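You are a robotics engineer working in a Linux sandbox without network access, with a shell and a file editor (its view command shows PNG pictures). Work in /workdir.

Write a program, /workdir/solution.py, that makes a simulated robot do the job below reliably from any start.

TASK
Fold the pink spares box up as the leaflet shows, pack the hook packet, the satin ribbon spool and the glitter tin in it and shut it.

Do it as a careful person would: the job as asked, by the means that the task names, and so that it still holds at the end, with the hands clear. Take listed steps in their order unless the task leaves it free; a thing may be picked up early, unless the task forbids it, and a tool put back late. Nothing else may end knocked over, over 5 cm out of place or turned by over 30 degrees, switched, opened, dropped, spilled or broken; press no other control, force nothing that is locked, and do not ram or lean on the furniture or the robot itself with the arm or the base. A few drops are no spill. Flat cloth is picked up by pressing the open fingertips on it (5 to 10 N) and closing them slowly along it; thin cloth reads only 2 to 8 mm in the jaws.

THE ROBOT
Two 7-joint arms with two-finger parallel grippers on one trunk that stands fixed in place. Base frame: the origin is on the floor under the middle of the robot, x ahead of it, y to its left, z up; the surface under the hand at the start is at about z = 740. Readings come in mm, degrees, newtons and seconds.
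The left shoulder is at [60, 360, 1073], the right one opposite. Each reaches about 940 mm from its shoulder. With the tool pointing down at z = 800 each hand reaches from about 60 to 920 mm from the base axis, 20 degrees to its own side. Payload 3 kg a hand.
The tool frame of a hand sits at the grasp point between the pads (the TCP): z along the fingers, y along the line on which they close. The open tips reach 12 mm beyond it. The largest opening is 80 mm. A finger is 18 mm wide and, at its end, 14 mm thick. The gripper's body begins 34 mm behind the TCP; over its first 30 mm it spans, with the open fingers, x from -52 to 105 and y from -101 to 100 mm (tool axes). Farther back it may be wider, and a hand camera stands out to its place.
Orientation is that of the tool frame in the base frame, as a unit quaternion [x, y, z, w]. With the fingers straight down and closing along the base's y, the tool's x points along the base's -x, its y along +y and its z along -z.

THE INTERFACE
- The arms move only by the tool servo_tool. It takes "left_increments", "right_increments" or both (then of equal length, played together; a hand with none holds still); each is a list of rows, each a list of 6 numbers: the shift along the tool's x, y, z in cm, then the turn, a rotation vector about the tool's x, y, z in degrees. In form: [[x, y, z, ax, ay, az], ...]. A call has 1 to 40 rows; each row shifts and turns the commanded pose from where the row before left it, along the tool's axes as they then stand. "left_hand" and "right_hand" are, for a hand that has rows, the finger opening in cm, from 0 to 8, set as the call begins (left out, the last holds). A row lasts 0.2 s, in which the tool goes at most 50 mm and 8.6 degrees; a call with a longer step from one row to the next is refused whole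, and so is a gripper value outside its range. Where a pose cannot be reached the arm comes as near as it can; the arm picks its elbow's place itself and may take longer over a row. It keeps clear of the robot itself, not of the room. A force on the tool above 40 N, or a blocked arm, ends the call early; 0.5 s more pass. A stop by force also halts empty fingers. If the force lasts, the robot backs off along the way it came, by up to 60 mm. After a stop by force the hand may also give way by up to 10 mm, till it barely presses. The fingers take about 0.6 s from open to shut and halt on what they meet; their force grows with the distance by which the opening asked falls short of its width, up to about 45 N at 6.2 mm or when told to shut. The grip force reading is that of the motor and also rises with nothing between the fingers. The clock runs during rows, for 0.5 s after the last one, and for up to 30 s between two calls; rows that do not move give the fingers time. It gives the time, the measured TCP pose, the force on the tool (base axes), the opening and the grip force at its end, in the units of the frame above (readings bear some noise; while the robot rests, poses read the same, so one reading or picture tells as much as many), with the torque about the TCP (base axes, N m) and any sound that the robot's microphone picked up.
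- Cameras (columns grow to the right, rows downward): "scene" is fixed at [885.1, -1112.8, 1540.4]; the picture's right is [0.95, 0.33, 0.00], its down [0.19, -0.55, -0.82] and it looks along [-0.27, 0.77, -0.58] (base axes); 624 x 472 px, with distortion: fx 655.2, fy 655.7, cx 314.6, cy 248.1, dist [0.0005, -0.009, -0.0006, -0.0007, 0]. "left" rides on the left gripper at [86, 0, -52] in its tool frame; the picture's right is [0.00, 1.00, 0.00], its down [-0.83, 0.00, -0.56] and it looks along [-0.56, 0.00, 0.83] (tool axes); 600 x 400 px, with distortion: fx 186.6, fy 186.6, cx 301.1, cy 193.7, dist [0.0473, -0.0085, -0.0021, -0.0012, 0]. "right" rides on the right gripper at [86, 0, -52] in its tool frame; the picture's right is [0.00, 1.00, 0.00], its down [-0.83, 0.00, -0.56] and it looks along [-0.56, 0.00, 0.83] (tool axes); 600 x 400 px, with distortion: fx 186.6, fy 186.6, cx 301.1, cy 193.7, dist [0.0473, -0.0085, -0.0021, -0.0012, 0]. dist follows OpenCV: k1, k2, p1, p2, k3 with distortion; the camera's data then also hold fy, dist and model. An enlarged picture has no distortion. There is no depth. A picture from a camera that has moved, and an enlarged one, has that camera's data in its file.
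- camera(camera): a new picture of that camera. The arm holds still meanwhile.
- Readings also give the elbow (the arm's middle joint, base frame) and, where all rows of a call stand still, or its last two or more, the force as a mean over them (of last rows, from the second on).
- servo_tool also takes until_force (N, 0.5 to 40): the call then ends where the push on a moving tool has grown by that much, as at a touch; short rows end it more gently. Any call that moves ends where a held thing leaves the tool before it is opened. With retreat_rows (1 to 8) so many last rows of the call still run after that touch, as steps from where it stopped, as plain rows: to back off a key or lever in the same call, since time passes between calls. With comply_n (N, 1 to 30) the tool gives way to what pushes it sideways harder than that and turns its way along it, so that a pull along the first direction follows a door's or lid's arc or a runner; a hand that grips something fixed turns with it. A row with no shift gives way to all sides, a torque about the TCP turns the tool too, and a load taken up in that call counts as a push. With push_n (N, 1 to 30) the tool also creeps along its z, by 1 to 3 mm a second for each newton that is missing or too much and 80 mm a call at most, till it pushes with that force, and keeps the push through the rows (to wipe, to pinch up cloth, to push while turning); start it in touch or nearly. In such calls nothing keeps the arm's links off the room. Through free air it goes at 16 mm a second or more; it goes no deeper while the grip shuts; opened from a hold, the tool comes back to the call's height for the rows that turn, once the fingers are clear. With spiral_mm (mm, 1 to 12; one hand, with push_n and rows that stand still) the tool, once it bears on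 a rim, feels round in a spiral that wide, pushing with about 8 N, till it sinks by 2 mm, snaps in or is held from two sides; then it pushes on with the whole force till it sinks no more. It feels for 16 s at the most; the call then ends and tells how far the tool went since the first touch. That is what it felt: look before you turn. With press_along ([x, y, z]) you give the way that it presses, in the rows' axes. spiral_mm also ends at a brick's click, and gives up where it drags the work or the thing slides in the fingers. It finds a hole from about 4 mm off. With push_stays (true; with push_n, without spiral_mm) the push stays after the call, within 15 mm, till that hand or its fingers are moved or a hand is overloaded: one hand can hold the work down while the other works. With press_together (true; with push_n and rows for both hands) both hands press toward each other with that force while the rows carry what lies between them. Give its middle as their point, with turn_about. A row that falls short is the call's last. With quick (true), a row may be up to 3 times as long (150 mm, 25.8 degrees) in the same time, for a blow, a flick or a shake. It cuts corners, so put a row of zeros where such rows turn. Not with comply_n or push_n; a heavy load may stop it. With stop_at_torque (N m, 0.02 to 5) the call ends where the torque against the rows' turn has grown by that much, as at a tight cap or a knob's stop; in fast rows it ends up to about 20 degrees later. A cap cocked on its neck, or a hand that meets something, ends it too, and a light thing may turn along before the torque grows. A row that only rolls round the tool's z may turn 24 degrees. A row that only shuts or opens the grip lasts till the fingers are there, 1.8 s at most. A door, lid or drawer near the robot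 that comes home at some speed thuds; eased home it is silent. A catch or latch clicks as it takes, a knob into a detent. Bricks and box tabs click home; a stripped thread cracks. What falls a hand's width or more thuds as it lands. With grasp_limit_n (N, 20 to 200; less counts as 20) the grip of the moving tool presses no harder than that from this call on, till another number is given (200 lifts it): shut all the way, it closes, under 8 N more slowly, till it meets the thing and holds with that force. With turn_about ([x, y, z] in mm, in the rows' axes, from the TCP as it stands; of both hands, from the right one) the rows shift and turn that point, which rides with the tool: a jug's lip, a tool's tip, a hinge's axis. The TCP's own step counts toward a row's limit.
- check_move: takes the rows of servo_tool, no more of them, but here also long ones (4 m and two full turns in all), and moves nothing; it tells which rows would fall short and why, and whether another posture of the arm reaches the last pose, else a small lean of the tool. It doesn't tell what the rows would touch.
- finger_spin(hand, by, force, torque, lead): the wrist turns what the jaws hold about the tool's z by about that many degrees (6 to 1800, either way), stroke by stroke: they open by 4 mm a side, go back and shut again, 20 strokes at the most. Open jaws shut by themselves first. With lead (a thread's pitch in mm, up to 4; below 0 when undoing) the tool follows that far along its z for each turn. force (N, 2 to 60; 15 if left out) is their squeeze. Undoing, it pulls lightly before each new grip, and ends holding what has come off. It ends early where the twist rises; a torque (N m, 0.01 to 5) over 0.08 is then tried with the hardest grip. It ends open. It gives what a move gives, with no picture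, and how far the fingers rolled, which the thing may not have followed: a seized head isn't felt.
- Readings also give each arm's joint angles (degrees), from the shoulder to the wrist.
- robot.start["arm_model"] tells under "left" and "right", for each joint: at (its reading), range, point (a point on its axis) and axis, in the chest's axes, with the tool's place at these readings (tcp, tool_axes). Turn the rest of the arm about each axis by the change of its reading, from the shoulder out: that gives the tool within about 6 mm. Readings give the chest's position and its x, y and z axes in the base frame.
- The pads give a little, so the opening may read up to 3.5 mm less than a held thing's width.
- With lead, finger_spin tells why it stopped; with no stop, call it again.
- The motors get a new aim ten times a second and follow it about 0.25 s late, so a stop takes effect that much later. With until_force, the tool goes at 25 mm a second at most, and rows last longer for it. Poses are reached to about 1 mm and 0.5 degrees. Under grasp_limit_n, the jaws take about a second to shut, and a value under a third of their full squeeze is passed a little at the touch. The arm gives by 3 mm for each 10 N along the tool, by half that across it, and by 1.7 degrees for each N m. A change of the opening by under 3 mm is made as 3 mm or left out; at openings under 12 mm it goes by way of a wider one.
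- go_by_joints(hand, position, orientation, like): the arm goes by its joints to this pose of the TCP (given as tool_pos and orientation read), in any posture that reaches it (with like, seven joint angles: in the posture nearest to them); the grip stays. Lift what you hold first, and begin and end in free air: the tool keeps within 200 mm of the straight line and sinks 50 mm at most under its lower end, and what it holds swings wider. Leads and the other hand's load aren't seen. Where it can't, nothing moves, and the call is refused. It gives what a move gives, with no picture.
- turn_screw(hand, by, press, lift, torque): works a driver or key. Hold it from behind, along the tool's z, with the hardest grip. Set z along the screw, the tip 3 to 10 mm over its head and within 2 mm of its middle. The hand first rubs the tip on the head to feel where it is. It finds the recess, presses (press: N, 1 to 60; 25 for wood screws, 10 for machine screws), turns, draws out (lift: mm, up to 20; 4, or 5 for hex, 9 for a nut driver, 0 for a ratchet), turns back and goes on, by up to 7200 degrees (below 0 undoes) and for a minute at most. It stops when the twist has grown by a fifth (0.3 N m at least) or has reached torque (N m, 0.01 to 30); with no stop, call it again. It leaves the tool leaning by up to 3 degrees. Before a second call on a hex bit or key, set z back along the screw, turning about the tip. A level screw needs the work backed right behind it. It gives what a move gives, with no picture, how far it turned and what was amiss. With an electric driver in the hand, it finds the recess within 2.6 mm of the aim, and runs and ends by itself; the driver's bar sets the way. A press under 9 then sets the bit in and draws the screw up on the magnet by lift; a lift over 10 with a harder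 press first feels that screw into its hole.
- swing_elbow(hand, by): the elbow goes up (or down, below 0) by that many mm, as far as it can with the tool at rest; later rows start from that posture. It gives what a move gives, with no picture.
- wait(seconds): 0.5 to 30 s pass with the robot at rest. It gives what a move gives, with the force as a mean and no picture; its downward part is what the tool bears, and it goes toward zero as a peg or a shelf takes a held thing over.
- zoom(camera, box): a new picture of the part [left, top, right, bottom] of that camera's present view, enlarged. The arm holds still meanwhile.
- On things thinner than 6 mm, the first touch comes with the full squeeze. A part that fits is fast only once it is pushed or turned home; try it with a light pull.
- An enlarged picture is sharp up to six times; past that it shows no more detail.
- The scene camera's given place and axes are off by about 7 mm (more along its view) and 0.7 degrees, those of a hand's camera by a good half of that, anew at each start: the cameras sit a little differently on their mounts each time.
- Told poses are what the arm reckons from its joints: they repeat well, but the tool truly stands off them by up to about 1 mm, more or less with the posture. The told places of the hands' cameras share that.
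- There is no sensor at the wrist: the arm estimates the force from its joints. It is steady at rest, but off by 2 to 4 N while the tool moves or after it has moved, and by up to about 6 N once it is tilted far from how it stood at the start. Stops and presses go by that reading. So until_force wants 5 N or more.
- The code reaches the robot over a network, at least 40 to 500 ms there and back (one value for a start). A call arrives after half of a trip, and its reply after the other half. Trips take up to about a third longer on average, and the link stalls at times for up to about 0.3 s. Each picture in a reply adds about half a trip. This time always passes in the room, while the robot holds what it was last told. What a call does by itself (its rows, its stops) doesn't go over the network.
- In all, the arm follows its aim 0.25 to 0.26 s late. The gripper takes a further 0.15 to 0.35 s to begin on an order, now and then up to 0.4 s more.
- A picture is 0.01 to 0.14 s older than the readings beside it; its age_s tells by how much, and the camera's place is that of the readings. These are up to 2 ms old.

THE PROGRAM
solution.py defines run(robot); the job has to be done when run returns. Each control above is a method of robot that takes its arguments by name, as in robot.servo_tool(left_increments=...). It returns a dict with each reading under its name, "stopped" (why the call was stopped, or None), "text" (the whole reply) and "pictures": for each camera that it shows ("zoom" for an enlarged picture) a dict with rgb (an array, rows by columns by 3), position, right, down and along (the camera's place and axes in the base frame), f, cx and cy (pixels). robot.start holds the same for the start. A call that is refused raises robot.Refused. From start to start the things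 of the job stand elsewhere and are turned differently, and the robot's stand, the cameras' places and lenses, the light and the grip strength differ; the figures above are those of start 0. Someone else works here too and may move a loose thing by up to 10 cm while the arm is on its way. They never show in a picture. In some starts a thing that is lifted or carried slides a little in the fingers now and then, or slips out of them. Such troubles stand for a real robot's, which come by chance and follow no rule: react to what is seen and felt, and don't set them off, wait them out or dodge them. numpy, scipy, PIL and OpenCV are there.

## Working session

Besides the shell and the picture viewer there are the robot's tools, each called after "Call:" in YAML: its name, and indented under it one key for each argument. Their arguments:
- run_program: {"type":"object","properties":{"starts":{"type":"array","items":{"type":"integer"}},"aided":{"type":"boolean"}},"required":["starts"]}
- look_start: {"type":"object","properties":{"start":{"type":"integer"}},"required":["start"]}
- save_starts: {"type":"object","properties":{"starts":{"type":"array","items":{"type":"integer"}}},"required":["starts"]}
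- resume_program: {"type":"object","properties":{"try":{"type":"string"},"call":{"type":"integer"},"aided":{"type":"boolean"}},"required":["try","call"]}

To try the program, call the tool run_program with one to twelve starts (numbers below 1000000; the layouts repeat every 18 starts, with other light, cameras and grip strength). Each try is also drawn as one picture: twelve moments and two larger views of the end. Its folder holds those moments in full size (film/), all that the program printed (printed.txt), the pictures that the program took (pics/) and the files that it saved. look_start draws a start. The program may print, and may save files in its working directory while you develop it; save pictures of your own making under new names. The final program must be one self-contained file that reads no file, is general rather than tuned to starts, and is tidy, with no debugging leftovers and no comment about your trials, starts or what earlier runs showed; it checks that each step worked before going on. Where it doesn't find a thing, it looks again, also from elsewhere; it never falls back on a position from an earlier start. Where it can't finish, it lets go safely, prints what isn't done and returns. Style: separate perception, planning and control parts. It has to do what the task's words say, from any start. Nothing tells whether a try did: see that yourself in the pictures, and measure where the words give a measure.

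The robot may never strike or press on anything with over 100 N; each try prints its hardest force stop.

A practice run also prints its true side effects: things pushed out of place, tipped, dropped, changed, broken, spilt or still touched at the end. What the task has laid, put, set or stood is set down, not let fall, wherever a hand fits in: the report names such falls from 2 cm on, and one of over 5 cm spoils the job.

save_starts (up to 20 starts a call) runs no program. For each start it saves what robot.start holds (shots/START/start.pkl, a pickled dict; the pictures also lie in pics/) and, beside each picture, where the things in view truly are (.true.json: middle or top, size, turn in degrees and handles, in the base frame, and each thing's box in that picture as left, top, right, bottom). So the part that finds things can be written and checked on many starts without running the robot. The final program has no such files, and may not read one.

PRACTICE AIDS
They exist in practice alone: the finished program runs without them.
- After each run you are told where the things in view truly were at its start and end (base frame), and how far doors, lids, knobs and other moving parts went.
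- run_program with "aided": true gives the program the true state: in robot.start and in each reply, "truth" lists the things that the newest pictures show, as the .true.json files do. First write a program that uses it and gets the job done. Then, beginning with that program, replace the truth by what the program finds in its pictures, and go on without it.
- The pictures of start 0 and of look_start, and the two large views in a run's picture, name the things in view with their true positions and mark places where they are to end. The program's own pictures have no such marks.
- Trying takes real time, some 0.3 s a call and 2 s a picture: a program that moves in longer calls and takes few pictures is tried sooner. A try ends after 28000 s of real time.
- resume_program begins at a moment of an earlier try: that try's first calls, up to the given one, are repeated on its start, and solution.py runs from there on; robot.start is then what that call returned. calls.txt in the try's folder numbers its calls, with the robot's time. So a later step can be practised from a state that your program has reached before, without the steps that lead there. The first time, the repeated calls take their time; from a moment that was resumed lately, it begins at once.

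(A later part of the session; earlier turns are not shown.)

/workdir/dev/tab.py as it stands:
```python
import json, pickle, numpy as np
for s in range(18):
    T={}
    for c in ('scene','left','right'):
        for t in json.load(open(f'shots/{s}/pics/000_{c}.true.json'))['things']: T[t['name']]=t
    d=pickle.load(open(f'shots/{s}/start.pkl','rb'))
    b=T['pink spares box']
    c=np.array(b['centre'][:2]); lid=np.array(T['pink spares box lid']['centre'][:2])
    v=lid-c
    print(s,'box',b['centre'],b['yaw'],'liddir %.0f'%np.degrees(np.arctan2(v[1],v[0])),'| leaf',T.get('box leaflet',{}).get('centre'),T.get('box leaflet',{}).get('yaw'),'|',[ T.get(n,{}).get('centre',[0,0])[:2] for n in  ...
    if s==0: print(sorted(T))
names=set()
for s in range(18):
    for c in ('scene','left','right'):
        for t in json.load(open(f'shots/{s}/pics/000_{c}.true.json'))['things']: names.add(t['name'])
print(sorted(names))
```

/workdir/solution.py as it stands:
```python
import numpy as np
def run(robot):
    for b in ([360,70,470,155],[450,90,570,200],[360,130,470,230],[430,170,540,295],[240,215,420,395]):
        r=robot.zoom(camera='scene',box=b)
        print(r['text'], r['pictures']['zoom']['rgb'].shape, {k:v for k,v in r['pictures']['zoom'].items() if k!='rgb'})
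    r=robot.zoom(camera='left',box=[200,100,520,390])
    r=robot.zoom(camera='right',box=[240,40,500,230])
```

```bash
cd /workdir && python3 -c "
from PIL import Image
import numpy as np
I=[np.array(Image.open(f'runs/002_start0/pics/00{i}_zoom.png').convert('RGB')) for i in range(1,8)]
Image.fromarray(np.vstack([np.hstack(I[:2]),np.hstack(I[2:4])])).save('dev/leaf.png')
"
sed -i "s/lid=np.array(T\['pink spares box lid'\]\['centre'\]\[:2\])/lid=c+[-np.sin(np.radians(b['yaw'])),np.cos(np.radians(b['yaw']))]/" dev/tab.py; python3 dev/tab.py | tail -15
```

```text
4 box [534.0, -218.0, 741.0] 30.0 liddir 120 | leaf None None | [[748.0, -220.0], [588.0, -6.0], [697.0, -106.0]] L [481.9, 57.1, 1009.3] R [557.0, -419.5, 1019.3]
5 box [528.0, 190.0, 741.0] 77.0 liddir 167 | leaf [590.0, 534.0, 873.0] 0.0 | [[822.0, 362.0], [581.0, 377.0], [690.0, 328.0]] L [358.2, 474.0, 1081.0] R [578.3, 0.9, 1048.1]
6 box [585.0, -196.0, 741.0] 70.0 liddir 160 | leaf None None | [[818.0, -153.0], [575.0, 57.0], [711.0, -16.0]] L [490.5, 150.3, 1081.2] R [531.5, -412.7, 1069.7]
7 box [673.0, -58.0, 741.0] 69.0 liddir 159 | leaf None None | [[886.0, -188.0], [686.0, 176.0], [856.0, 55.0]] L [516.8, 241.6, 1038.1] R [601.7, -237.8, 989.6]
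8 box [607.0, -263.0, 741.0] 60.0 liddir 150 | leaf None None | [[849.0, -236.0], [697.0, -89.0], [767.0, -152.0]] L [408.8, 36.1, 1076.8] R [453.2, -332.4, 990.9]
9 box [591.0, -152.0, 741.0] 17.0 liddir 107 | leaf None None | [[757.0, -5.0], [854.0, -123.0], [707.0, 52.0]] L [609.5, 214.4, 1077.8] R [498.1, -314.0, 974.0]
10 box [592.0, -163.0, 741.0] 76.0 liddir 166 | leaf [865.0, 31.0, 873.0] -45.0 | [[810.0, -267.0], [715.0, -19.0], [766.0, -81.0]] L [663.6, 153.3, 1028.8] R [487.4, -304.1, 1074.2]
11 box [656.0, -163.0, 741.0] 38.0 liddir 128 | leaf [865.0, 172.0, 873.0] -45.0 | [[830.0, -40.0], [747.0, 46.0], [901.0, -94.0]] L [522.4, 137.6, 996.3] R [431.4, -289.6, 1002.4]
12 box [577.0, -263.0, 741.0] 79.0 liddir 169 | leaf [805.0, 17.0, 873.0] -46.0 | [[820.0, -224.0], [582.0, -18.0], [704.0, -90.0]] L [483.4, 40.8, 973.7] R [388.7, -382.1, 991.5]
13 box [622.0, -192.0, 741.0] 51.0 liddir 141 | leaf [865.0, 102.0, 873.0] -45.0 | [[785.0, -80.0], [731.0, 1.0], [866.0, -118.0]] L [576.0, 171.8, 1054.3] R [446.3, -268.0, 998.9]
14 box [461.0, -176.0, 741.0] -146.0 liddir -56 | leaf [816.0, 8.0, 873.0] -47.0 | [[780.0, -233.0], [636.0, -33.0], [749.0, -149.0]] L [560.6, 146.3, 995.5] R [486.5, -352.8, 1080.4]
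15 box [591.0, -201.0, 741.0] 70.0 liddir 160 | leaf None None | [[794.0, -109.0], [623.0, 26.0], [697.0, -12.0]] L [534.9, 141.9, 1059.7] R [550.8, -347.4, 1002.5]
16 box [641.0, -159.0, 741.0] 38.0 liddir 128 | leaf None None | [[920.0, -186.0], [776.0, -9.0], [826.0, -74.0]] L [480.5, 69.1, 1040.7] R [561.7, -355.0, 1073.2]
17 box [614.0, -117.0, 741.0] 25.0 liddir 115 | leaf [865.0, 172.0, 873.0] -45.0 | [[867.0, -83.0], [664.0, 166.0], [777.0, 10.0]] L [649.9, 204.2, 976.6] R [489.6, -251.7, 1002.9]
['box leaflet', 'glitter tin', 'hook packet', 'orange reel cap', 'pink spares box', 'pink spares box back wall', 'pink spares box front wall', 'pink spares box inner wall', 'pink spares box inside', 'pink spares box left back ear', 'pink spares box left front ear', 'pink spares box left lid wing', 'pink spares box left side', 'pink spares box lid', 'pink spares box lid flap', 'pink spares box right back ear', 'pink spares box right front ear', 'pink spares box right lid wing', 'pink spares box right side', 'pink spares box wall top', 'reel holder', 'satin ribbon spool', 'teal bobbin']
```

View /workdir/dev/leaf.png

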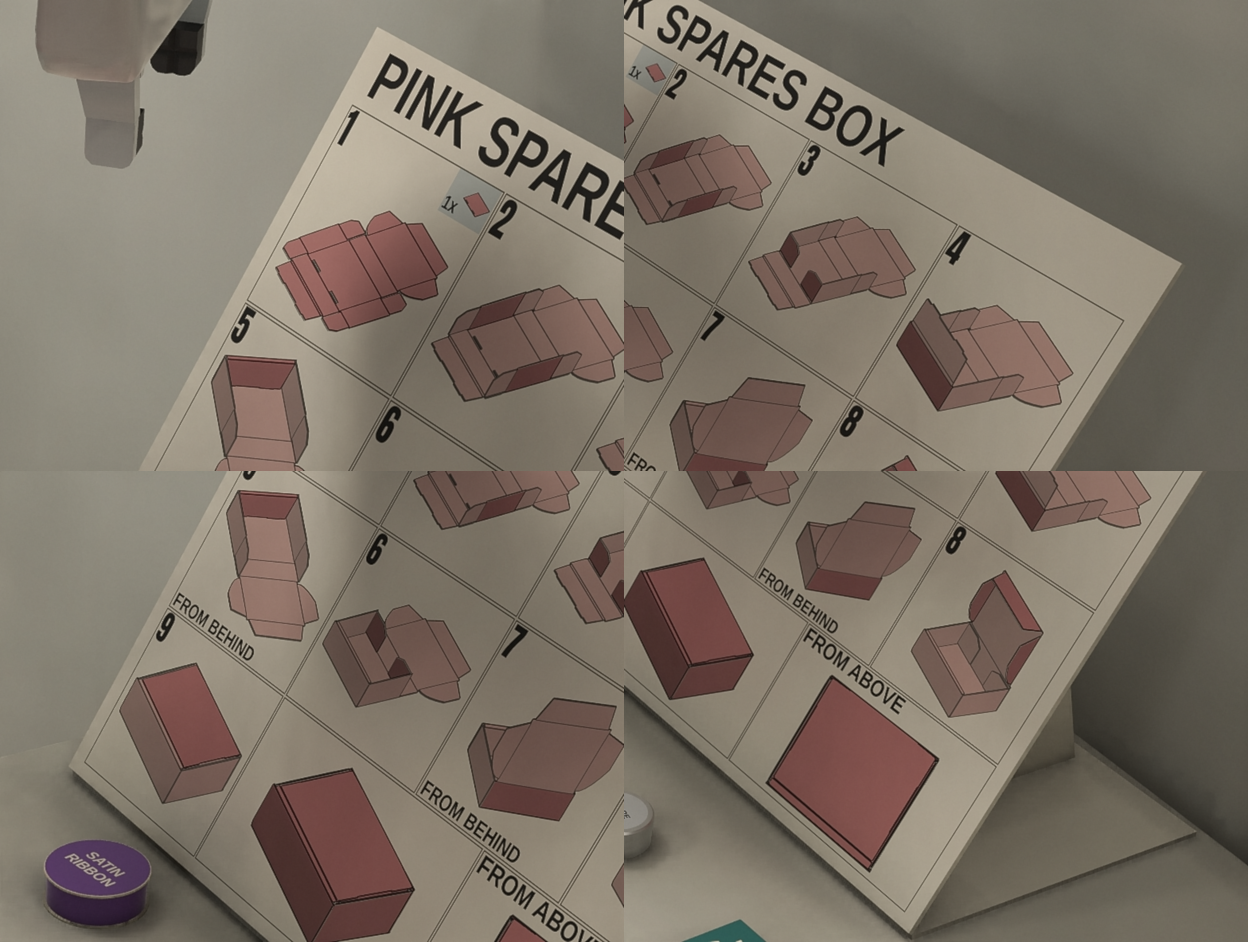

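View /workdir/runs/002_start0/pics/005_zoom.png

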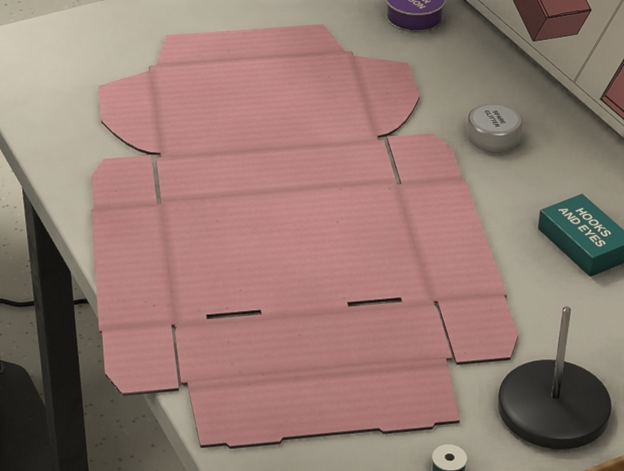

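```bash
cd /workdir && cat > dev/geo.py <<'E'
import json, pickle, numpy as np, collections
A=collections.defaultdict(lambda: collections.defaultdict(list))
for s in range(18):
    T={}
    for c in ('scene','left','right'):
        for t in json.load(open(f'shots/{s}/pics/000_{c}.true.json'))['things']: T[t['name']]=t
    b=T['pink spares box']; c=np.array(b['centre']); c[2]=740
    # refine yaw
    y=np.radians(b['yaw'])
    if 'pink spares box lid flap' in T:
        v=np.array(T['pink spares box lid flap']['centre'][:2])-c[:2]; y=np.arctan2(v[1],v[0])-np.pi/2
    R=np.array([[np.cos(y),np.sin(y),0],[-np.sin(y),np.cos(y),0],[0,0,1]])
    for n,t in T.items():
        if not n.startswith('pink'): continue
        for k in ('centre','pivot','top'):
            if k in t: A[n][k].append(R@(np.array(t[k])-c))
        if 'handles' in t: A[n]['handle'].append(R@(np.array(t['handles'][0])-c))
        if 'axis' in t: A[n]['axis'].append(R@np.array(t['axis']))
        if 'size' in t: A[n]['size'].append(t['size'])
for n in sorted(A):
    print(n, {k:(np.round(np.mean(v,0),1).tolist(),len(v)) for k,v in A[n].items()})
for s in range(18):
    for c in ('scene','left','right'):
        for t in json.load(open(f'shots/{s}/pics/000_{c}.true.json'))['things']:
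            if t['name'] in('orange reel cap','reel holder','teal bobbin') and c=='scene': print(s,t)
E
python3 dev/geo.py
```

```text
pink spares box {'centre': ([0.0, 0.0, 1.0], 18), 'size': ([173.0, 133.0, 3.0], 18)}
pink spares box back wall {'centre': ([-0.2, 92.1, 1.0], 17), 'pivot': ([-0.2, 66.4, 1.0], 17), 'axis': ([1.0, -0.0, 0.0], 17)}
pink spares box front wall {'centre': ([-0.3, -92.4, 1.0], 15), 'pivot': ([-0.1, -66.8, 1.0], 15), 'axis': ([-1.0, 0.0, 0.0], 15)}
pink spares box inner wall {'centre': ([0.0, -149.7, 1.0], 9), 'pivot': ([-0.0, -124.7, 1.0], 9), 'handle': ([0.1, -166.8, 1.0], 9), 'axis': ([-1.0, -0.0, 0.0], 9)}
pink spares box inside {'top': ([-0.1, 1.5, 3.0], 18), 'size': ([146.0, 96.0], 18)}
pink spares box left back ear {'centre': ([-111.9, 91.7, 1.0], 15), 'pivot': ([-112.9, 63.1, 1.0], 15), 'handle': ([-101.8, 113.6, 1.0], 15), 'axis': ([1.0, -0.0, 0.0], 15)}
pink spares box left front ear {'centre': ([-112.3, -92.6, 1.0], 17), 'pivot': ([-112.9, -63.3, 1.0], 17), 'handle': ([-101.9, -115.4, 1.0], 17), 'axis': ([-1.0, 0.0, 0.0], 17)}
pink spares box left lid wing {'centre': ([-101.1, 182.2, 1.0], 13), 'pivot': ([-82.0, 179.3, 1.0], 13), 'handle': ([-117.1, 194.2, 1.0], 13), 'axis': ([0.0, 1.0, 0.0], 13)}
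pink spares box left side {'centre': ([-112.3, -0.2, 1.0], 16), 'pivot': ([-86.7, 0.0, 1.0], 16), 'axis': ([0.0, 1.0, 0.0], 16)}
pink spares box lid {'centre': ([-0.0, 179.2, 1.0], 14), 'pivot': ([-0.3, 117.6, 1.0], 14), 'axis': ([1.0, -0.0, 0.0], 14)}
pink spares box lid flap {'centre': ([-0.0, 261.6, 1.0], 11), 'pivot': ([0.0, 240.5, 1.0], 11), 'handle': ([-0.0, 275.5, 1.0], 11), 'axis': ([1.0, -0.0, 0.0], 11)}
pink spares box right back ear {'centre': ([111.9, 91.7, 1.0], 13), 'pivot': ([112.7, 63.1, 1.0], 13), 'handle': ([107.6, 113.4, 1.0], 13), 'axis': ([1.0, -0.0, 0.0], 13)}
pink spares box right front ear {'centre': ([111.7, -93.1, 1.0], 2), 'pivot': ([112.0, -63.6, 1.0], 2), 'handle': ([107.4, -115.9, 1.0], 2), 'axis': ([-1.0, 0.0, 0.0], 2)}
pink spares box right lid wing {'centre': ([100.9, 182.2, 1.0], 15), 'pivot': ([81.9, 179.3, 1.0], 15), 'handle': ([116.9, 194.4, 1.0], 15), 'axis': ([-0.0, -1.0, 0.0], 15)}
pink spares box right side {'centre': ([112.0, -0.1, 1.0], 6), 'pivot': ([86.2, -0.4, 1.0], 6), 'axis': ([-0.0, -1.0, 0.0], 6)}
pink spares box wall top {'centre': ([-0.1, -121.3, 1.0], 14), 'pivot': ([-0.1, -117.8, 1.0], 14), 'axis': ([-1.0, -0.0, 0.0], 14)}
2 {'name': 'orange reel cap', 'centre': [700.0, -439.0, 749.0], 'size': [24.0, 24.0, 18.0], 'yaw': 45.0, 'tilt': 0, 'foot_top_z': [740.0, 758.0], 'box': [440, 254, 452, 266]}
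2 {'name': 'teal bobbin', 'centre': [742.0, -396.0, 746.0], 'size': [21.0, 20.0, 12.0], 'yaw': 45.0, 'tilt': 0, 'foot_top_z': [740.0, 752.0], 'box': [417, 244, 427, 252]}
2 {'name': 'reel holder', 'centre': [792.0, -325.0, 783.0], 'size': [70.0, 70.0, 86.0], 'yaw': -45.0, 'tilt': 0, 'foot_top_z': [740.0, 826.0], 'box': [368, 208, 401, 246]}
4 {'name': 'orange reel cap', 'centre': [700.0, -509.0, 749.0], 'size': [24.0, 24.0, 18.0], 'yaw': 45.0, 'tilt': 0, 'foot_top_z': [740.0, 758.0], 'box': [364, 412, 381, 431]}
4 {'name': 'teal bobbin', 'centre': [742.0, -467.0, 746.0], 'size': [21.0, 20.0, 12.0], 'yaw': 45.0, 'tilt': 0, 'foot_top_z': [740.0, 752.0], 'box': [397, 396, 412, 411]}
6 {'name': 'orange reel cap', 'centre': [700.0, -439.0, 749.0], 'size': [24.0, 24.0, 18.0], 'yaw': 45.0, 'tilt': 0, 'foot_top_z': [740.0, 758.0], 'box': [454, 223, 467, 236]}
6 {'name': 'teal bobbin', 'centre': [742.0, -396.0, 746.0], 'size': [21.0, 20.0, 12.0], 'yaw': 45.0, 'tilt': 0, 'foot_top_z': [740.0, 752.0], 'box': [427, 215, 438, 226]}
15 {'name': 'orange reel cap', 'centre': [700.0, -439.0, 749.0], 'size': [24.0, 24.0, 18.0], 'yaw': 45.0, 'tilt': 0, 'foot_top_z': [740.0, 758.0], 'box': [452, 199, 465, 211]}
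15 {'name': 'teal bobbin', 'centre': [742.0, -396.0, 746.0], 'size': [21.0, 20.0, 12.0], 'yaw': 45.0, 'tilt': 0, 'foot_top_z': [740.0, 752.0], 'box': [425, 188, 436, 199]}
15 {'name': 'reel holder', 'centre': [792.0, -325.0, 783.0], 'size': [70.0, 70.0, 86.0], 'yaw': -45.0, 'tilt': 0, 'foot_top_z': [740.0, 826.0], 'box': [372, 150, 407, 195]}
```

View /workdir/runs/002_start0/film.png

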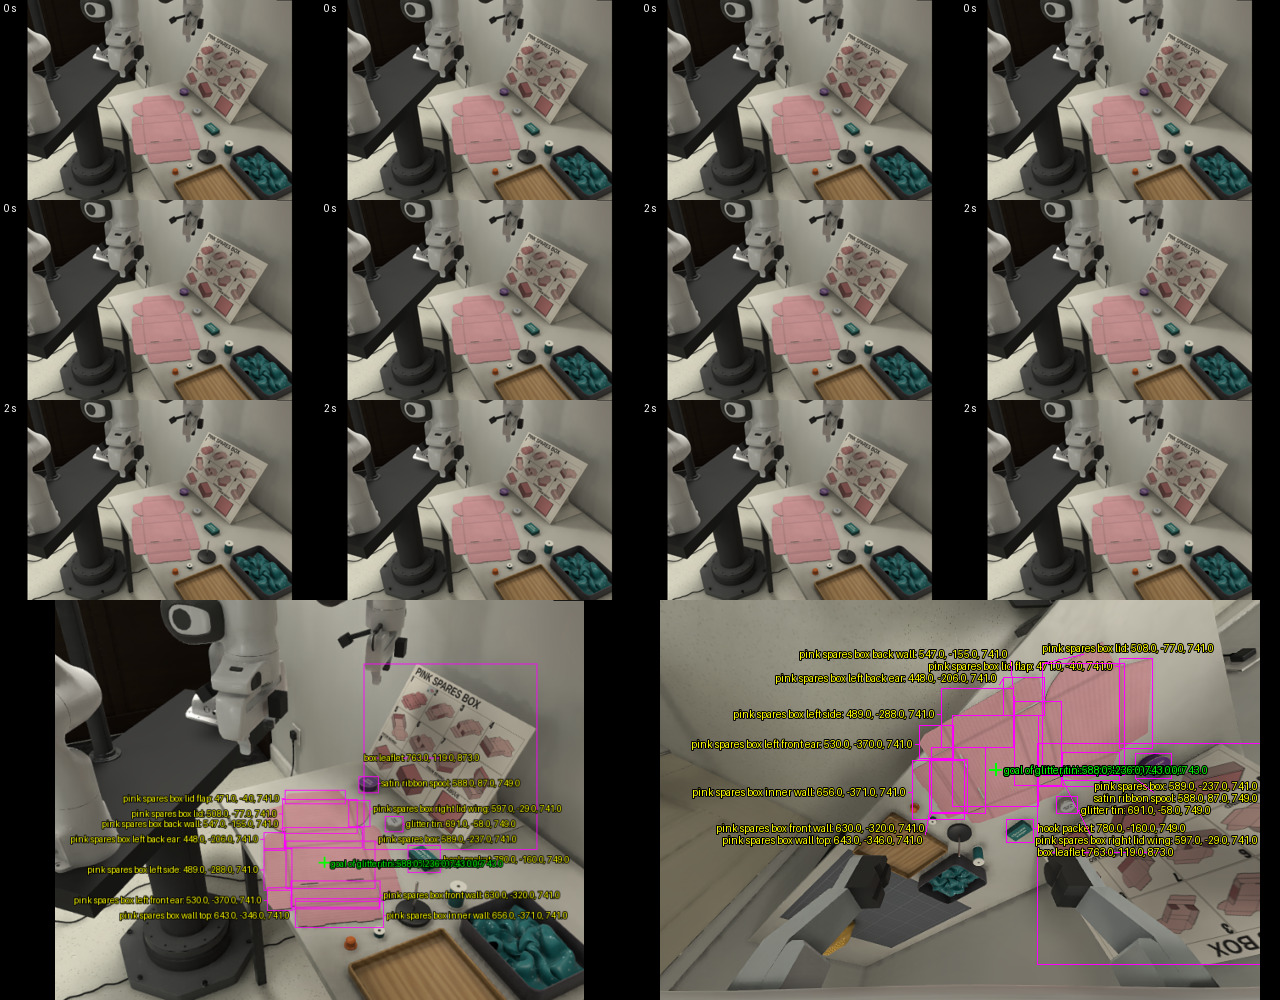

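```bash
cd /workdir && cat > dev/rect.py <<'E'
import numpy as np, cv2, json, pickle
from PIL import Image
def project(p,P):
    d=P-np.array(p['position']); x=d@np.array(p['right']); y=d@np.array(p['down']); z=d@np.array(p['along'])
    z=np.where(z>1,z,np.nan); x=x/z;y=y/z
    if p.get('dist') is not None:
        k1,k2,p1,p2,k3=p['dist']; r=x*x+y*y; g=1+k1*r+k2*r*r+k3*r**3
        x,y=x*g+2*p1*x*y+p2*(r+2*x*x), y*g+p1*(r+2*y*y)+2*p2*x*y
        x=np.where(r<4.5,x,np.nan)
    return np.stack([p['f']*x+p['cx'],p.get('fy',p['f'])*y+p['cy']],-1)
def load(path):
    p=json.load(open(path.replace('.png','.json'))); p['rgb']=np.array(Image.open(path).convert('RGB')); return p
def rect(p,o,ex,ey,w,h,s):
    u,v=np.meshgrid(np.arange(w),np.arange(h))
    P=np.array(o,float)+u[...,None]*s*np.array(ex,float)+v[...,None]*s*np.array(ey,float)
    m=np.nan_to_num(project(p,P),nan=-10).astype(np.float32)
    return cv2.remap(p['rgb'],m[...,0],m[...,1],cv2.INTER_LINEAR)
if __name__=='__main__':
    ims=[]
    for s in range(18):
        d=pickle.load(open(f'shots/{s}/start.pkl','rb'))
        im=rect(d['pictures']['scene'],[1100,600,740],[0,-1,0],[-1,0,0],400,300,3)
        for x in range(300,1100,100): cv2.line(im,(0,(1100-x)//3),(400,(1100-x)//3),(0,255,255) if x==600 else (90,90,90),1)
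        for y in range(-500,600,100): cv2.line(im,((600-y)//3,0),((600-y)//3,300),(0,255,255) if y==0 else (90,90,90),1)
        for sy in (360,-360): cv2.circle(im,((600-sy)//3,(1100-60)//3),800//3,(255,255,0),1)
        cv2.putText(im,str(s),(5,20),0,0.7,(255,255,0),2)
        ims.append(im)
    ims+= [ims[0]*0]*2
    Image.fromarray(np.vstack([np.hstack(ims[i*5:i*5+5]) for i in range(4)])).save('dev/maps.png')
E
python3 dev/rect.py
```

```text
(no output)
```

View /workdir/dev/maps.png

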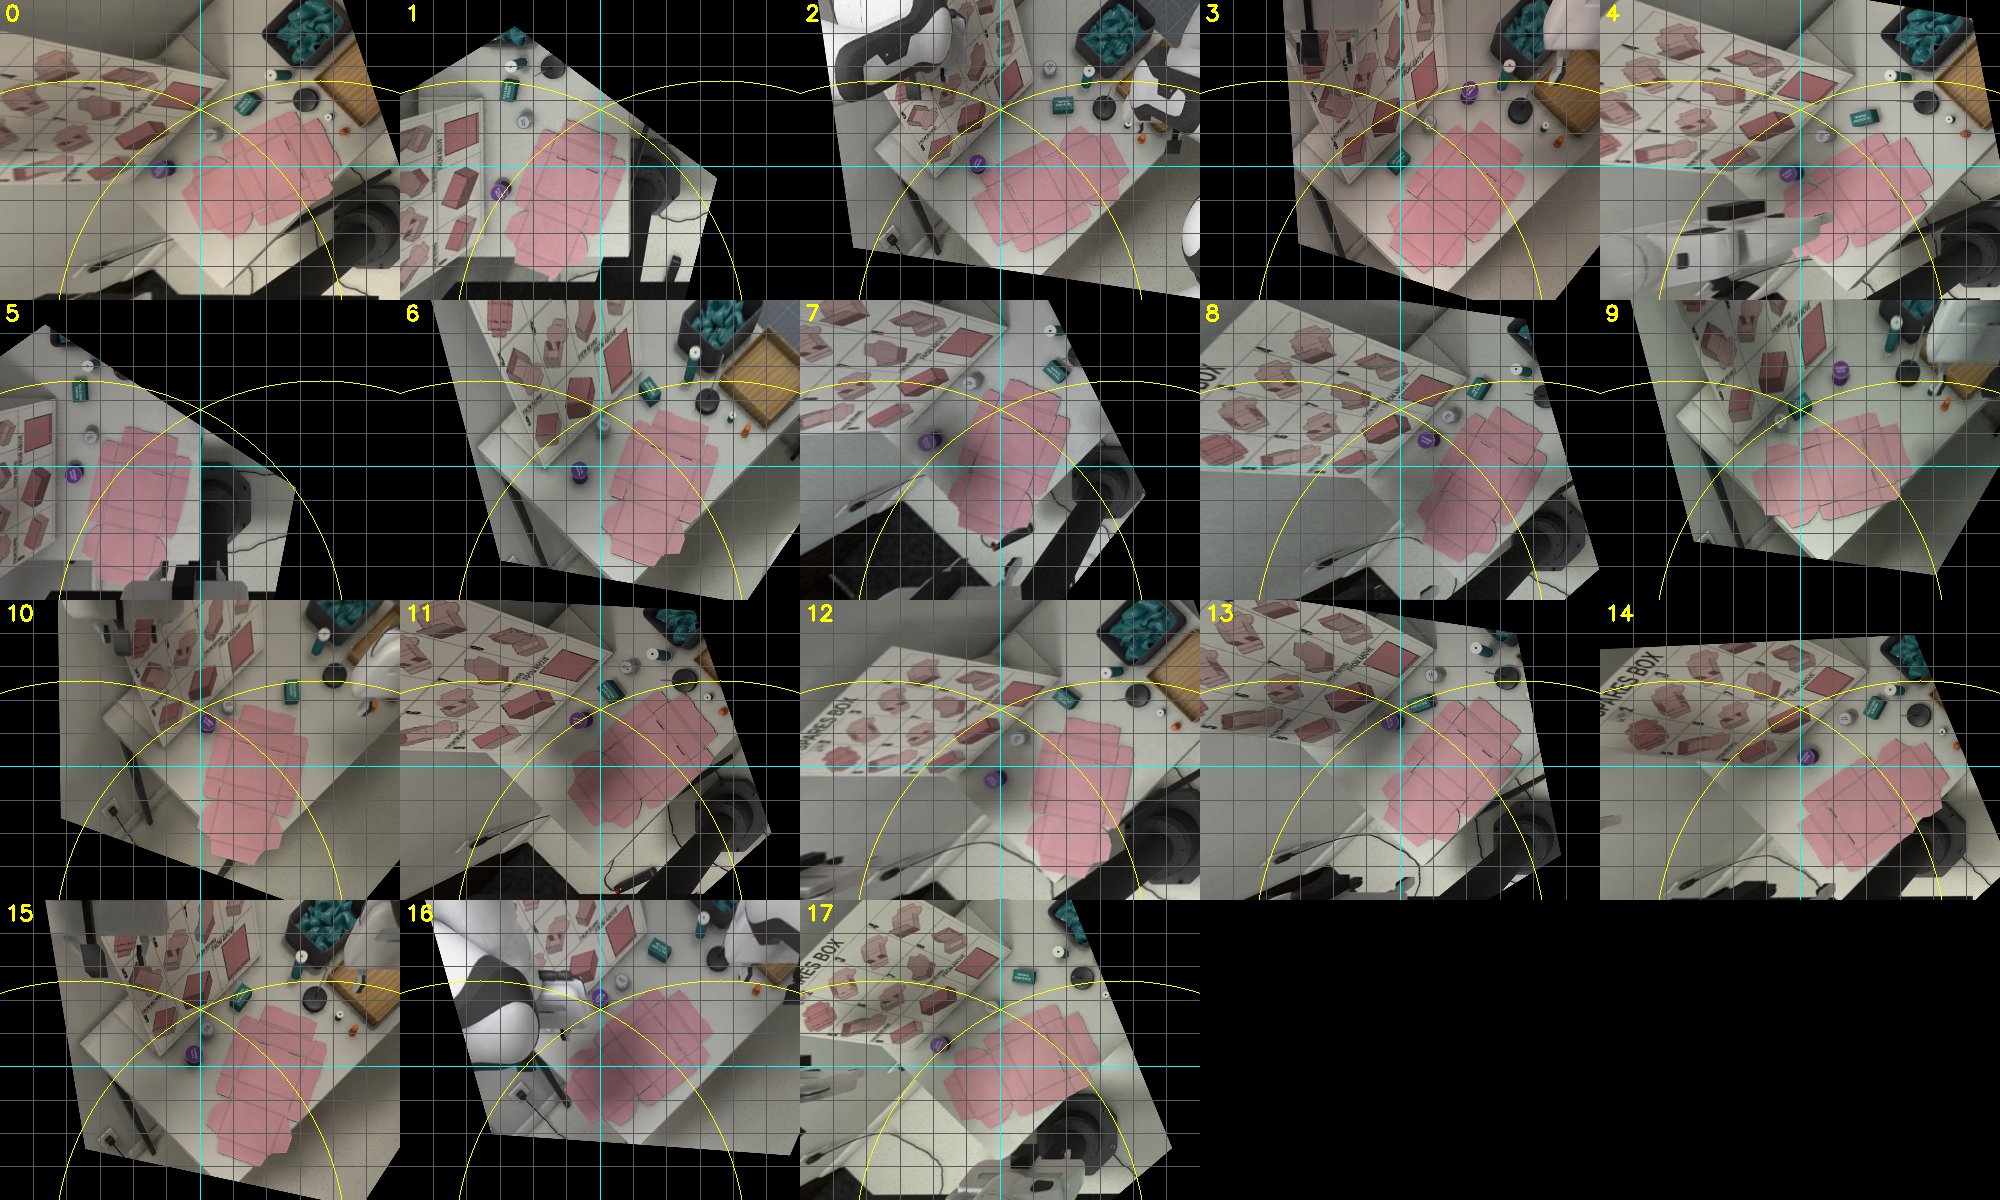

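```bash
cd /workdir && cat > dev/lib0.py <<'E'
import numpy as np, time
from scipy.spatial.transform import Rotation as Rot, Slerp
np.set_printoptions(precision=1,suppress=True,linewidth=200)
def unit(v): v=np.asarray(v,float); return v/np.linalg.norm(v)
def rot(axis,deg): return Rot.from_rotvec(unit(axis)*np.radians(deg)).as_matrix()
def frame(z,y):
    z=unit(z); y=np.asarray(y,float); y=unit(y-z*(y@z)); return np.column_stack([np.cross(y,z),y,z])
class Bot:
    def __init__(s,robot):
        s.robot=robot; s.r={}; s.T={}; s.take(robot.start)
    def take(s,r):
        s.r.update(r)
        tr=r.get('truth')
        if tr:
            s.rawtruth=tr
            things=tr['things'] if isinstance(tr,dict) and 'things' in tr else tr
            if isinstance(things,dict): things=[t for v in things.values() for t in (v['things'] if isinstance(v,dict) else v)]
            for t in things: s.T[t['name'].replace('pink spares ','').replace('box ','')]=t
        return r
    def pos(s,h): return np.array(s.r[h+'_tool_pos'],float)
    def R(s,h): return Rot.from_quat(s.r[h+'_orientation']).as_matrix()
    def F(s,h): return np.array(s.r[h+'_ft_force'],float)
    def dense(s,h,path,step,astep):
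        p,R=s.pos(h),s.R(h); out=[]
        for q,Q in path:
            q=p if q is None else np.asarray(q,float); Q=R if Q is None else Q
            rv=Rot.from_matrix(R.T@Q).as_rotvec()
            n=max(1,int(np.ceil(max(np.linalg.norm(q-p)/step,np.degrees(np.linalg.norm(rv))/astep)-1e-6)))
            for i in range(1,n+1): out.append((p+(q-p)*i/n,R@Rot.from_rotvec(rv*i/n).as_matrix()))
            p,R=q,Q
        return out
    def rows(s,h,poses):
        p,R=s.pos(h),s.R(h); rows=[]
        for q,Q in poses:
            rows.append([*(R.T@(q-p)/10),*np.degrees(Rot.from_matrix(R.T@Q).as_rotvec())]); p,R=q,Q
        return [[float(v) for v in r] for r in rows]
    def go(s,h,path,grip=None,step=40,astep=8,**kw):
        poses=s.dense(h,path,step,astep)
        for i in range(0,len(poses),40):
            a={h+'_increments':s.rows(h,poses[i:i+40])}
            if grip is not None: a[h+'_hand']=grip/10
            r=s.take(s.robot.servo_tool(**a,**kw))
            if r['stopped']: print('  STOP',r['stopped']); break
        return r
    def cam(s,c): return s.take(s.robot.camera(camera=c))
    def zoomat(s,c,P,half):
        p=s.r['pictures'][c] if c in s.r.get('pictures',{}) else None
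        p=s.pics[c]
        d=np.asarray(P)-p['position']; z=d@p['along']; u=p['f']*(d@p['right'])/z+p['cx']; v=p['f']*(d@p['down'])/z+p['cy']; k=half*p['f']/z
        return s.take(s.robot.zoom(camera=c,box=[int(u-k*1.3),int(v-k),int(u+k*1.3),int(v+k)]))
    def angles(s): return {k:t['now'] for k,t in s.T.items() if 'now' in t}
E
cat > dev/e1.py <<'E'
def run(robot):
    b=Bot(robot)
    print(type(robot.start['truth']), str(robot.start['truth'])[:300])
    t=b.T['box']; c=np.array(t['centre']); c[2]=740; B=rot([0,0,1],t['yaw'])
    W=lambda x,y,z: c+B@np.array([x,y,z],float)
    D=frame([0,0,-1],[0,1,0])
    r=b.go('left',[([500,330,1050],D)])
    print(r.keys(), r['text'], list(r['pictures']))
    # camera straight down above the blank
    Q=rot([0,1,0],34.2)@D
    for y in (-60,150):
        p=W(0,y,230)-Q@np.array([86,0,-52.])
        r=b.go('right',[(p,Q)]); print(b.pos('right'),p,r['right_joint angles'])
        r=b.cam('right'); print(r['text'],r['pictures']['right']['along'])
        robot.zoom(camera='right',box=[160,60,440,330])
    # finger close-up
    Q=frame([0,0,-1],[1,0,0])
    r=b.go('right',[(W(0,0,200),D),(W(-60,-60,30),frame([0,0,-1],[-.3,1,0]))],grip=0)
    r=b.go('right',[(W(-60,-60,8),None)],step=3,until_force=6); print(r['text'])
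    for i in range(2):
        r=b.take(robot.servo_tool(right_increments=[[0,0,0,0,0,0]]*3)); print(b.pos('right'),b.F('right'))
    r=b.take(robot.servo_tool(right_increments=[[0,0,0.1,0,0,0]]*2)); print(b.pos('right'),b.F('right'))
    for i in range(2):
        r=b.take(robot.servo_tool(right_increments=[[0,0,0,0,0,0]]*3)); print(b.pos('right'),b.F('right'))
    r=b.take(robot.wait(seconds=1)); print(b.pos('right'),b.F('right'))
    r=b.take(robot.servo_tool(right_increments=[[0,0,-0.1,0,0,0]]*2)); print(b.pos('right'),b.F('right'))
    r=b.take(robot.servo_tool(right_increments=[[0,0,-0.1,0,0,0]]*2)); print(b.pos('right'),b.F('right'))
    b.pics=robot.start['pictures']
    b.zoomat('scene',b.pos('right')+[0,0,40],90)
E
cat dev/lib0.py dev/e1.py > solution.py
```

```text
(no output)
```

Call:
run_program:
  starts: [1]
  aided: true

```text
start 1: the program ran to its end; ended at 22 s after 18 calls; force stops 0; side effects: none; picture: runs/003_start1/film.png
truly, at the start (base frame, mm): pink spares box middle [542.0, 85.0, 741.0], turned 68.0 degrees; hook packet middle [822.0, 257.0, 749.0], turned 169.0 degrees; pink spares box inside top [540.0, 85.0, 743.0], turned 68.0 degrees; satin ribbon spool middle [524.0, 282.0, 749.0], turned 26.0 degrees; glitter tin middle [732.0, 210.0, 749.0], turned 6.0 degrees; box leaflet middle [590.0, 434.0, 873.0], turned 0.0 degrees; pink spares box left side middle [500.0, -20.0, 741.0], turned to -0.0 degrees (shut 90.0, open 0.0); pink spares box left front ear middle [586.0, -54.0, 741.0], turned to -0.0 degrees (shut 90.0, open 0.0); pink spares box left back ear middle [415.0, 15.0, 741.0], turned to 0.0 degrees (shut 90.0, open 0.0); pink spares box front wall middle [627.0, 50.0, 741.0], turned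 to -0.0 degrees (shut 90.0, open 0.0); pink spares box wall top middle [654.0, 39.0, 741.0], turned to -0.0 degrees (shut 90.0, open 0.0); pink spares box inner wall middle [680.0, 29.0, 741.0], turned to -0.0 degrees (shut 90.0, open 0.0); pink spares box back wall middle [456.0, 119.0, 741.0], turned to -0.0 degrees (shut 90.0, open 0.0); pink spares box left lid wing middle [335.0, 59.0, 741.0], turned to 0.0 degrees (shut 90.0, open 0.0); pink spares box lid middle [375.0, 151.0, 741.0], turned to -0.0 degrees (shut 90.0, open 0.0); pink spares box right side middle [583.0, 189.0, 741.0], turned to -0.0 degrees (shut 90.0, open 0.0)
truly, at the end (base frame, mm): pink spares box middle [542.0, 85.0, 742.0], turned 68.0 degrees; hook packet middle [822.0, 257.0, 749.0], turned 169.0 degrees; pink spares box inside top [540.0, 85.0, 743.0], turned 68.0 degrees; satin ribbon spool middle [524.0, 282.0, 749.0], turned 26.0 degrees; glitter tin middle [732.0, 210.0, 749.0], turned 6.0 degrees; pink spares box left front ear middle [586.0, -54.0, 742.0], turned to 0.0 degrees (shut 90.0, open 0.0); pink spares box front wall middle [628.0, 50.0, 742.0], turned to 0.0 degrees (shut 90.0, open 0.0); pink spares box left side middle [500.0, -20.0, 742.0], turned to 0.0 degrees (shut 90.0, open 0.0); pink spares box wall top middle [654.0, 39.0, 742.0], turned to 0.0 degrees (shut 90.0, open 0.0); pink spares box inner wall middle [681.0, 29.0, 742.0], turned to -0.0 degrees (shut 90.0, open 0.0); pink spares box left back ear middle [415.0, 15.0, 742.0], turned to -0.0 degrees (shut 90.0, open 0.0); pink spares box back wall middle [456.0, 119.0, 742.0], turned to -0.0 degrees (shut 90.0, open 0.0); pink spares box right front ear middle [669.0, 154.0, 742.0], turned to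 0.0 degrees (shut 90.0, open 0.0); pink spares box right side middle [584.0, 189.0, 742.0], turned to -0.0 degrees (shut 90.0, open 0.0); pink spares box right back ear middle [498.0, 223.0, 742.0], turned to -0.0 degrees (shut 90.0, open 0.0); pink spares box left lid wing middle [335.0, 59.0, 742.0], turned to 0.0 degrees (shut 90.0, open 0.0)
truly, parts that move: pink spares box left side turns from 90 (shut) to 0 (open) degrees: -0 at the start, -0 to -0 on the way, 0 at the end; pink spares box left front ear turns from 90 (shut) to 0 (open) degrees: -0 at the start, -0 to -0 on the way, 0 at the end; pink spares box left back ear turns from 90 (shut) to 0 (open) degrees: 0 at the start, 0 to 0 on the way, -0 at the end; pink spares box front wall turns from 90 (shut) to 0 (open) degrees: -0 at the start, -0 to -0 on the way, 0 at the end; pink spares box wall top turns from 90 (shut) to 0 (open) degrees: -0 at the start, -0 to -0 on the way, 0 at the end; pink spares box inner wall turns from 90 (shut) to 0 (open) degrees: -0 at the start, -0 to -0 on the way, -0 at the end; pink spares box back wall turns from 90 (shut) to 0 (open) degrees: -0 at the start, -0 to -0 on the way, -0 at the end; pink spares box left lid wing turns from 90 (shut) to 0 (open) degrees: 0 at the start, 0 to 0 on the way, 0 at the end
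orce', 'right_joint angles', 'right_elbow', "left joints allow a turn about the tool's z of", 'chest position', 'chest axes', 'truth', 'pictures']) time: 1.3
left_tool_pos: [500.4, 329.5, 1049.6]
left_orientation: [-0.001, 1.0, 0.001, 0.001]
left_ft_force: [2.6, 2.6, 1.8]
left_moment: [-0.32, 0.16, 0.21]
left_grip_width: 80.1
left_finger_force: 0.1
left_joint angles: [0.2, -16.9, 3.7, 140.3, 1.2, 56.5, 3.1]
left_elbow: [47.0, 355.0, 1399.0]
right_tool_pos: [518.6, -61.5, 1004.3]
right_orientation: [0.0, 1.0, 0.0, 0.0]
right_ft_force: [-0.1, -0.3, 0.5]
right_moment: [0.15, 0.06, -0.19]
right_grip_width: 80.1
right_finger_force: 0.1
right_joint angles: [28.4, 4.2, 4.7, 123.7, -0.4, 52.2, 33.3]
right_elbow: [148.9, -303.9, 1382.1]
left joints allow a turn about the tool's z of: [220.0, -120.0]
chest position: [0.1, 0.1, 1073.0]
chest axes: [[1.0, 0.0, -0.0001], [0.0, 1.0, -0.0001], [0.0001, 0.0001, 1.0]] []
[631.   53.7 885.8] [639.5  62.5 878.7] [28.2, 70.4, 8.3, 32.2, 9.1, 104.8, 33.1]
taken [ 0. -0. -1.]
[444.5 141.1 880.1] [444.8 141.2 878.7] [32.1, 43.1, 17.3, 85.2, 13.2, 77.3, 41.7]
taken [-0.  0. -1.]
  STOP stopped in row 8 (right hand): the force on the tool changed by as much as was asked; the commanded pose now lies on the row's line, as far along as the tool got
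time: 11.9
left_tool_pos: [500.6, 330.0, 1049.7]
left_orientation: [0.0, 1.0, 0.0, 0.0]
left_ft_force: [-0.4, -1.0, 3.2]
left_moment: [0.01, -0.25, 0.33]
left_grip_width: 80.1
left_finger_force: 0.1
left_joint angles: [0.2, -16.8, 3.6, 140.2, 1.2, 56.6, 3.0]
left_elbow: [47.0, 355.0, 1399.0]
right_tool_pos: [575.3, 6.8, 755.2]
right_orientation: [-0.144, 0.99, 0.002, -0.001]
right_ft_force: [0.0, 0.0, 0.7]
right_moment: [0.12, 0.01, -0.01]
right_grip_width: 0.0
right_finger_force: 16.4
right_joint angles: [28.0, 43.3, 7.4, 105.8, -9.4, 31.5, 24.8]
right_elbow: [299.0, -221.0, 1247.2]
right joints allow a turn about the tool's z of: [130.0, -260.0]
chest position: [0.0, -0.0, 1073.0]
chest axes: [[1.0, 0.0, 0.0], [0.0, 1.0, 0.0], [0.0, 0.0, 1.0]]
stopped in row 8 (right hand): the force on the tool changed by as much as was asked; the commanded pose now lies on the row's line, as far along as the tool got
[575.4   6.8 755.3] [ 0.  -0.2  0.1]
[575.4   6.8 755.3] [0.1 0.  0.2]
[575.5   6.9 755.2] [-1.1 -1.1  4.1]
[575.5   6.9 755.2] [-1.  -1.   4.2]
[575.5   6.9 755.2] [-1.  -1.   4.2]
[575.6   6.9 755.2] [-1.  -0.9  4.1]
[575.2   6.4 755.3] [0.4 0.2 0.7]
[575.3   6.8 757.5] [ 0.7  0.2 -0.1]
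```

```bash
cd /workdir && ls runs/003_start1/pics; head -c 900 runs/003_start1/printed.txt; cat > dev/mont.py <<'E'
import sys, numpy as np, glob
from PIL import Image, ImageDraw
def mont(files,cols,out='dev/m.png',scale=1.0):
    I=[Image.open(f).convert('RGB') for f in files]
    I=[i.resize((int(i.width*scale),int(i.height*scale)),Image.LANCZOS) for i in I]
    w=max(i.width for i in I); h=max(i.height for i in I); rows=(len(I)+cols-1)//cols
    M=Image.new('RGB',(w*cols,h*rows))
    for k,i in enumerate(I):
        ImageDraw.Draw(i).text((3,3),files[k].split('/')[-1],fill=(255,255,0)); M.paste(i,((k%cols)*w,(k//cols)*h))
    M.save(out)
if __name__=='__main__':
    mont(sys.argv[3:],int(sys.argv[1]),scale=float(sys.argv[2]))
E
python3 dev/mont.py 3 1 $(ls runs/003_start1/pics/*.png | grep -v 000_)
```

```text
000_left.json
000_left.png
000_right.json
000_right.png
000_scene.json
000_scene.png
003_right.json
003_right.png
004_zoom.json
004_zoom.png
007_right.json
007_right.png
008_zoom.json
008_zoom.png
021_zoom.json
021_zoom.png
<class 'list'> [{'name': 'pink spares box', 'centre': [542.0, 85.0, 741.0], 'size': [173.0, 133.0, 3.0], 'yaw': 68.0, 'tilt': 0, 'foot_top_z': [740.0, 743.0]}, {'name': 'hook packet', 'centre': [822.0, 257.0, 749.0], 'size': [60.0, 38.0, 18.0], 'yaw': 169.0, 'tilt': 0, 'foot_top_z': [740.0, 758.0]}, {'name': 'pink
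dict_keys(['stopped', 'text', 'time', 'left_tool_pos', 'left_orientation', 'left_ft_force', 'left_moment', 'left_grip_width', 'left_finger_force', 'left_joint angles', 'left_elbow', 'right_tool_pos', 'right_orientation', 'right_ft_force', 'right_moment', 'right_grip_width', 'right_finger_force', 'right_joint angles', 'right_elbow', "left joints allow a turn about the tool's z of", 'chest position', 'chest axes', 'truth', 'pictures']) time: 1.3
left_tool_pos: [500.4, 329.5, 1049.6]
left_orientation: [-0.001, 1.0, 0.001, 0.001]
left_ft_force: [2.6, 2.6, 1.8]
left_moment: [-0.32, 
```

View /workdir/dev/m.png

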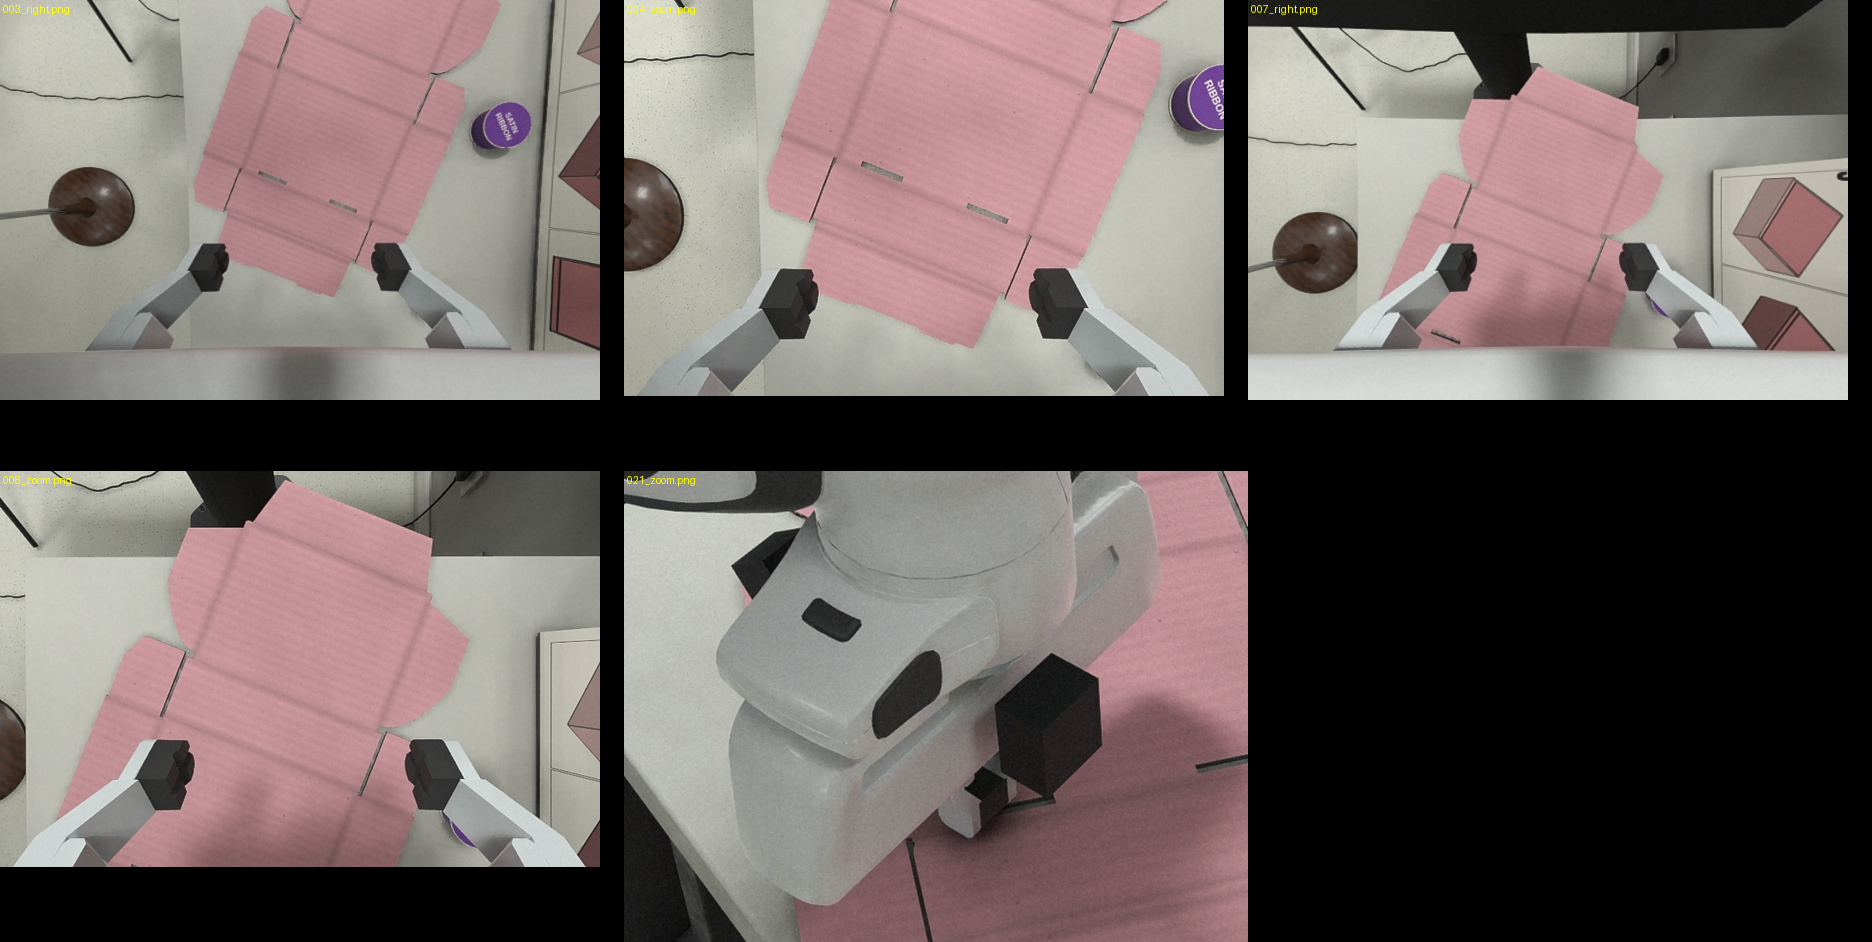

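```bash
cd /workdir && cat > dev/r2.py <<'E'
import sys; sys.path.insert(0,'dev')
from rect import *
y=np.radians(68); ex=np.array([np.cos(y),np.sin(y),0]); ey=np.array([-np.sin(y),np.cos(y),0]); c=np.array([542,85,743.])
ims=[]
for f in ('004_zoom','008_zoom'):
    p=load(f'runs/003_start1/pics/{f}.png')
    s=0.4
    im=rect(p,c-160*ex+300*ey,ex,-ey,800,1250,s)
    for x in range(-160,161,20): cv2.line(im,(int((x+160)/s),0),(int((x+160)/s),1250),(0,90,160),1); cv2.putText(im,str(x),(int((x+160)/s)-12,12),0,0.4,(255,255,0),1)
    for yy in range(-200,301,20): cv2.line(im,(0,int((300-yy)/s)),(800,int((300-yy)/s)),(0,90,160),1); cv2.putText(im,str(yy),(0,int((300-yy)/s)+4),0,0.4,(255,255,0),1)
    ims.append(im)
Image.fromarray(np.hstack(ims)).save('dev/m.png')
E
python3 dev/r2.py
```

```text
(no output)
```

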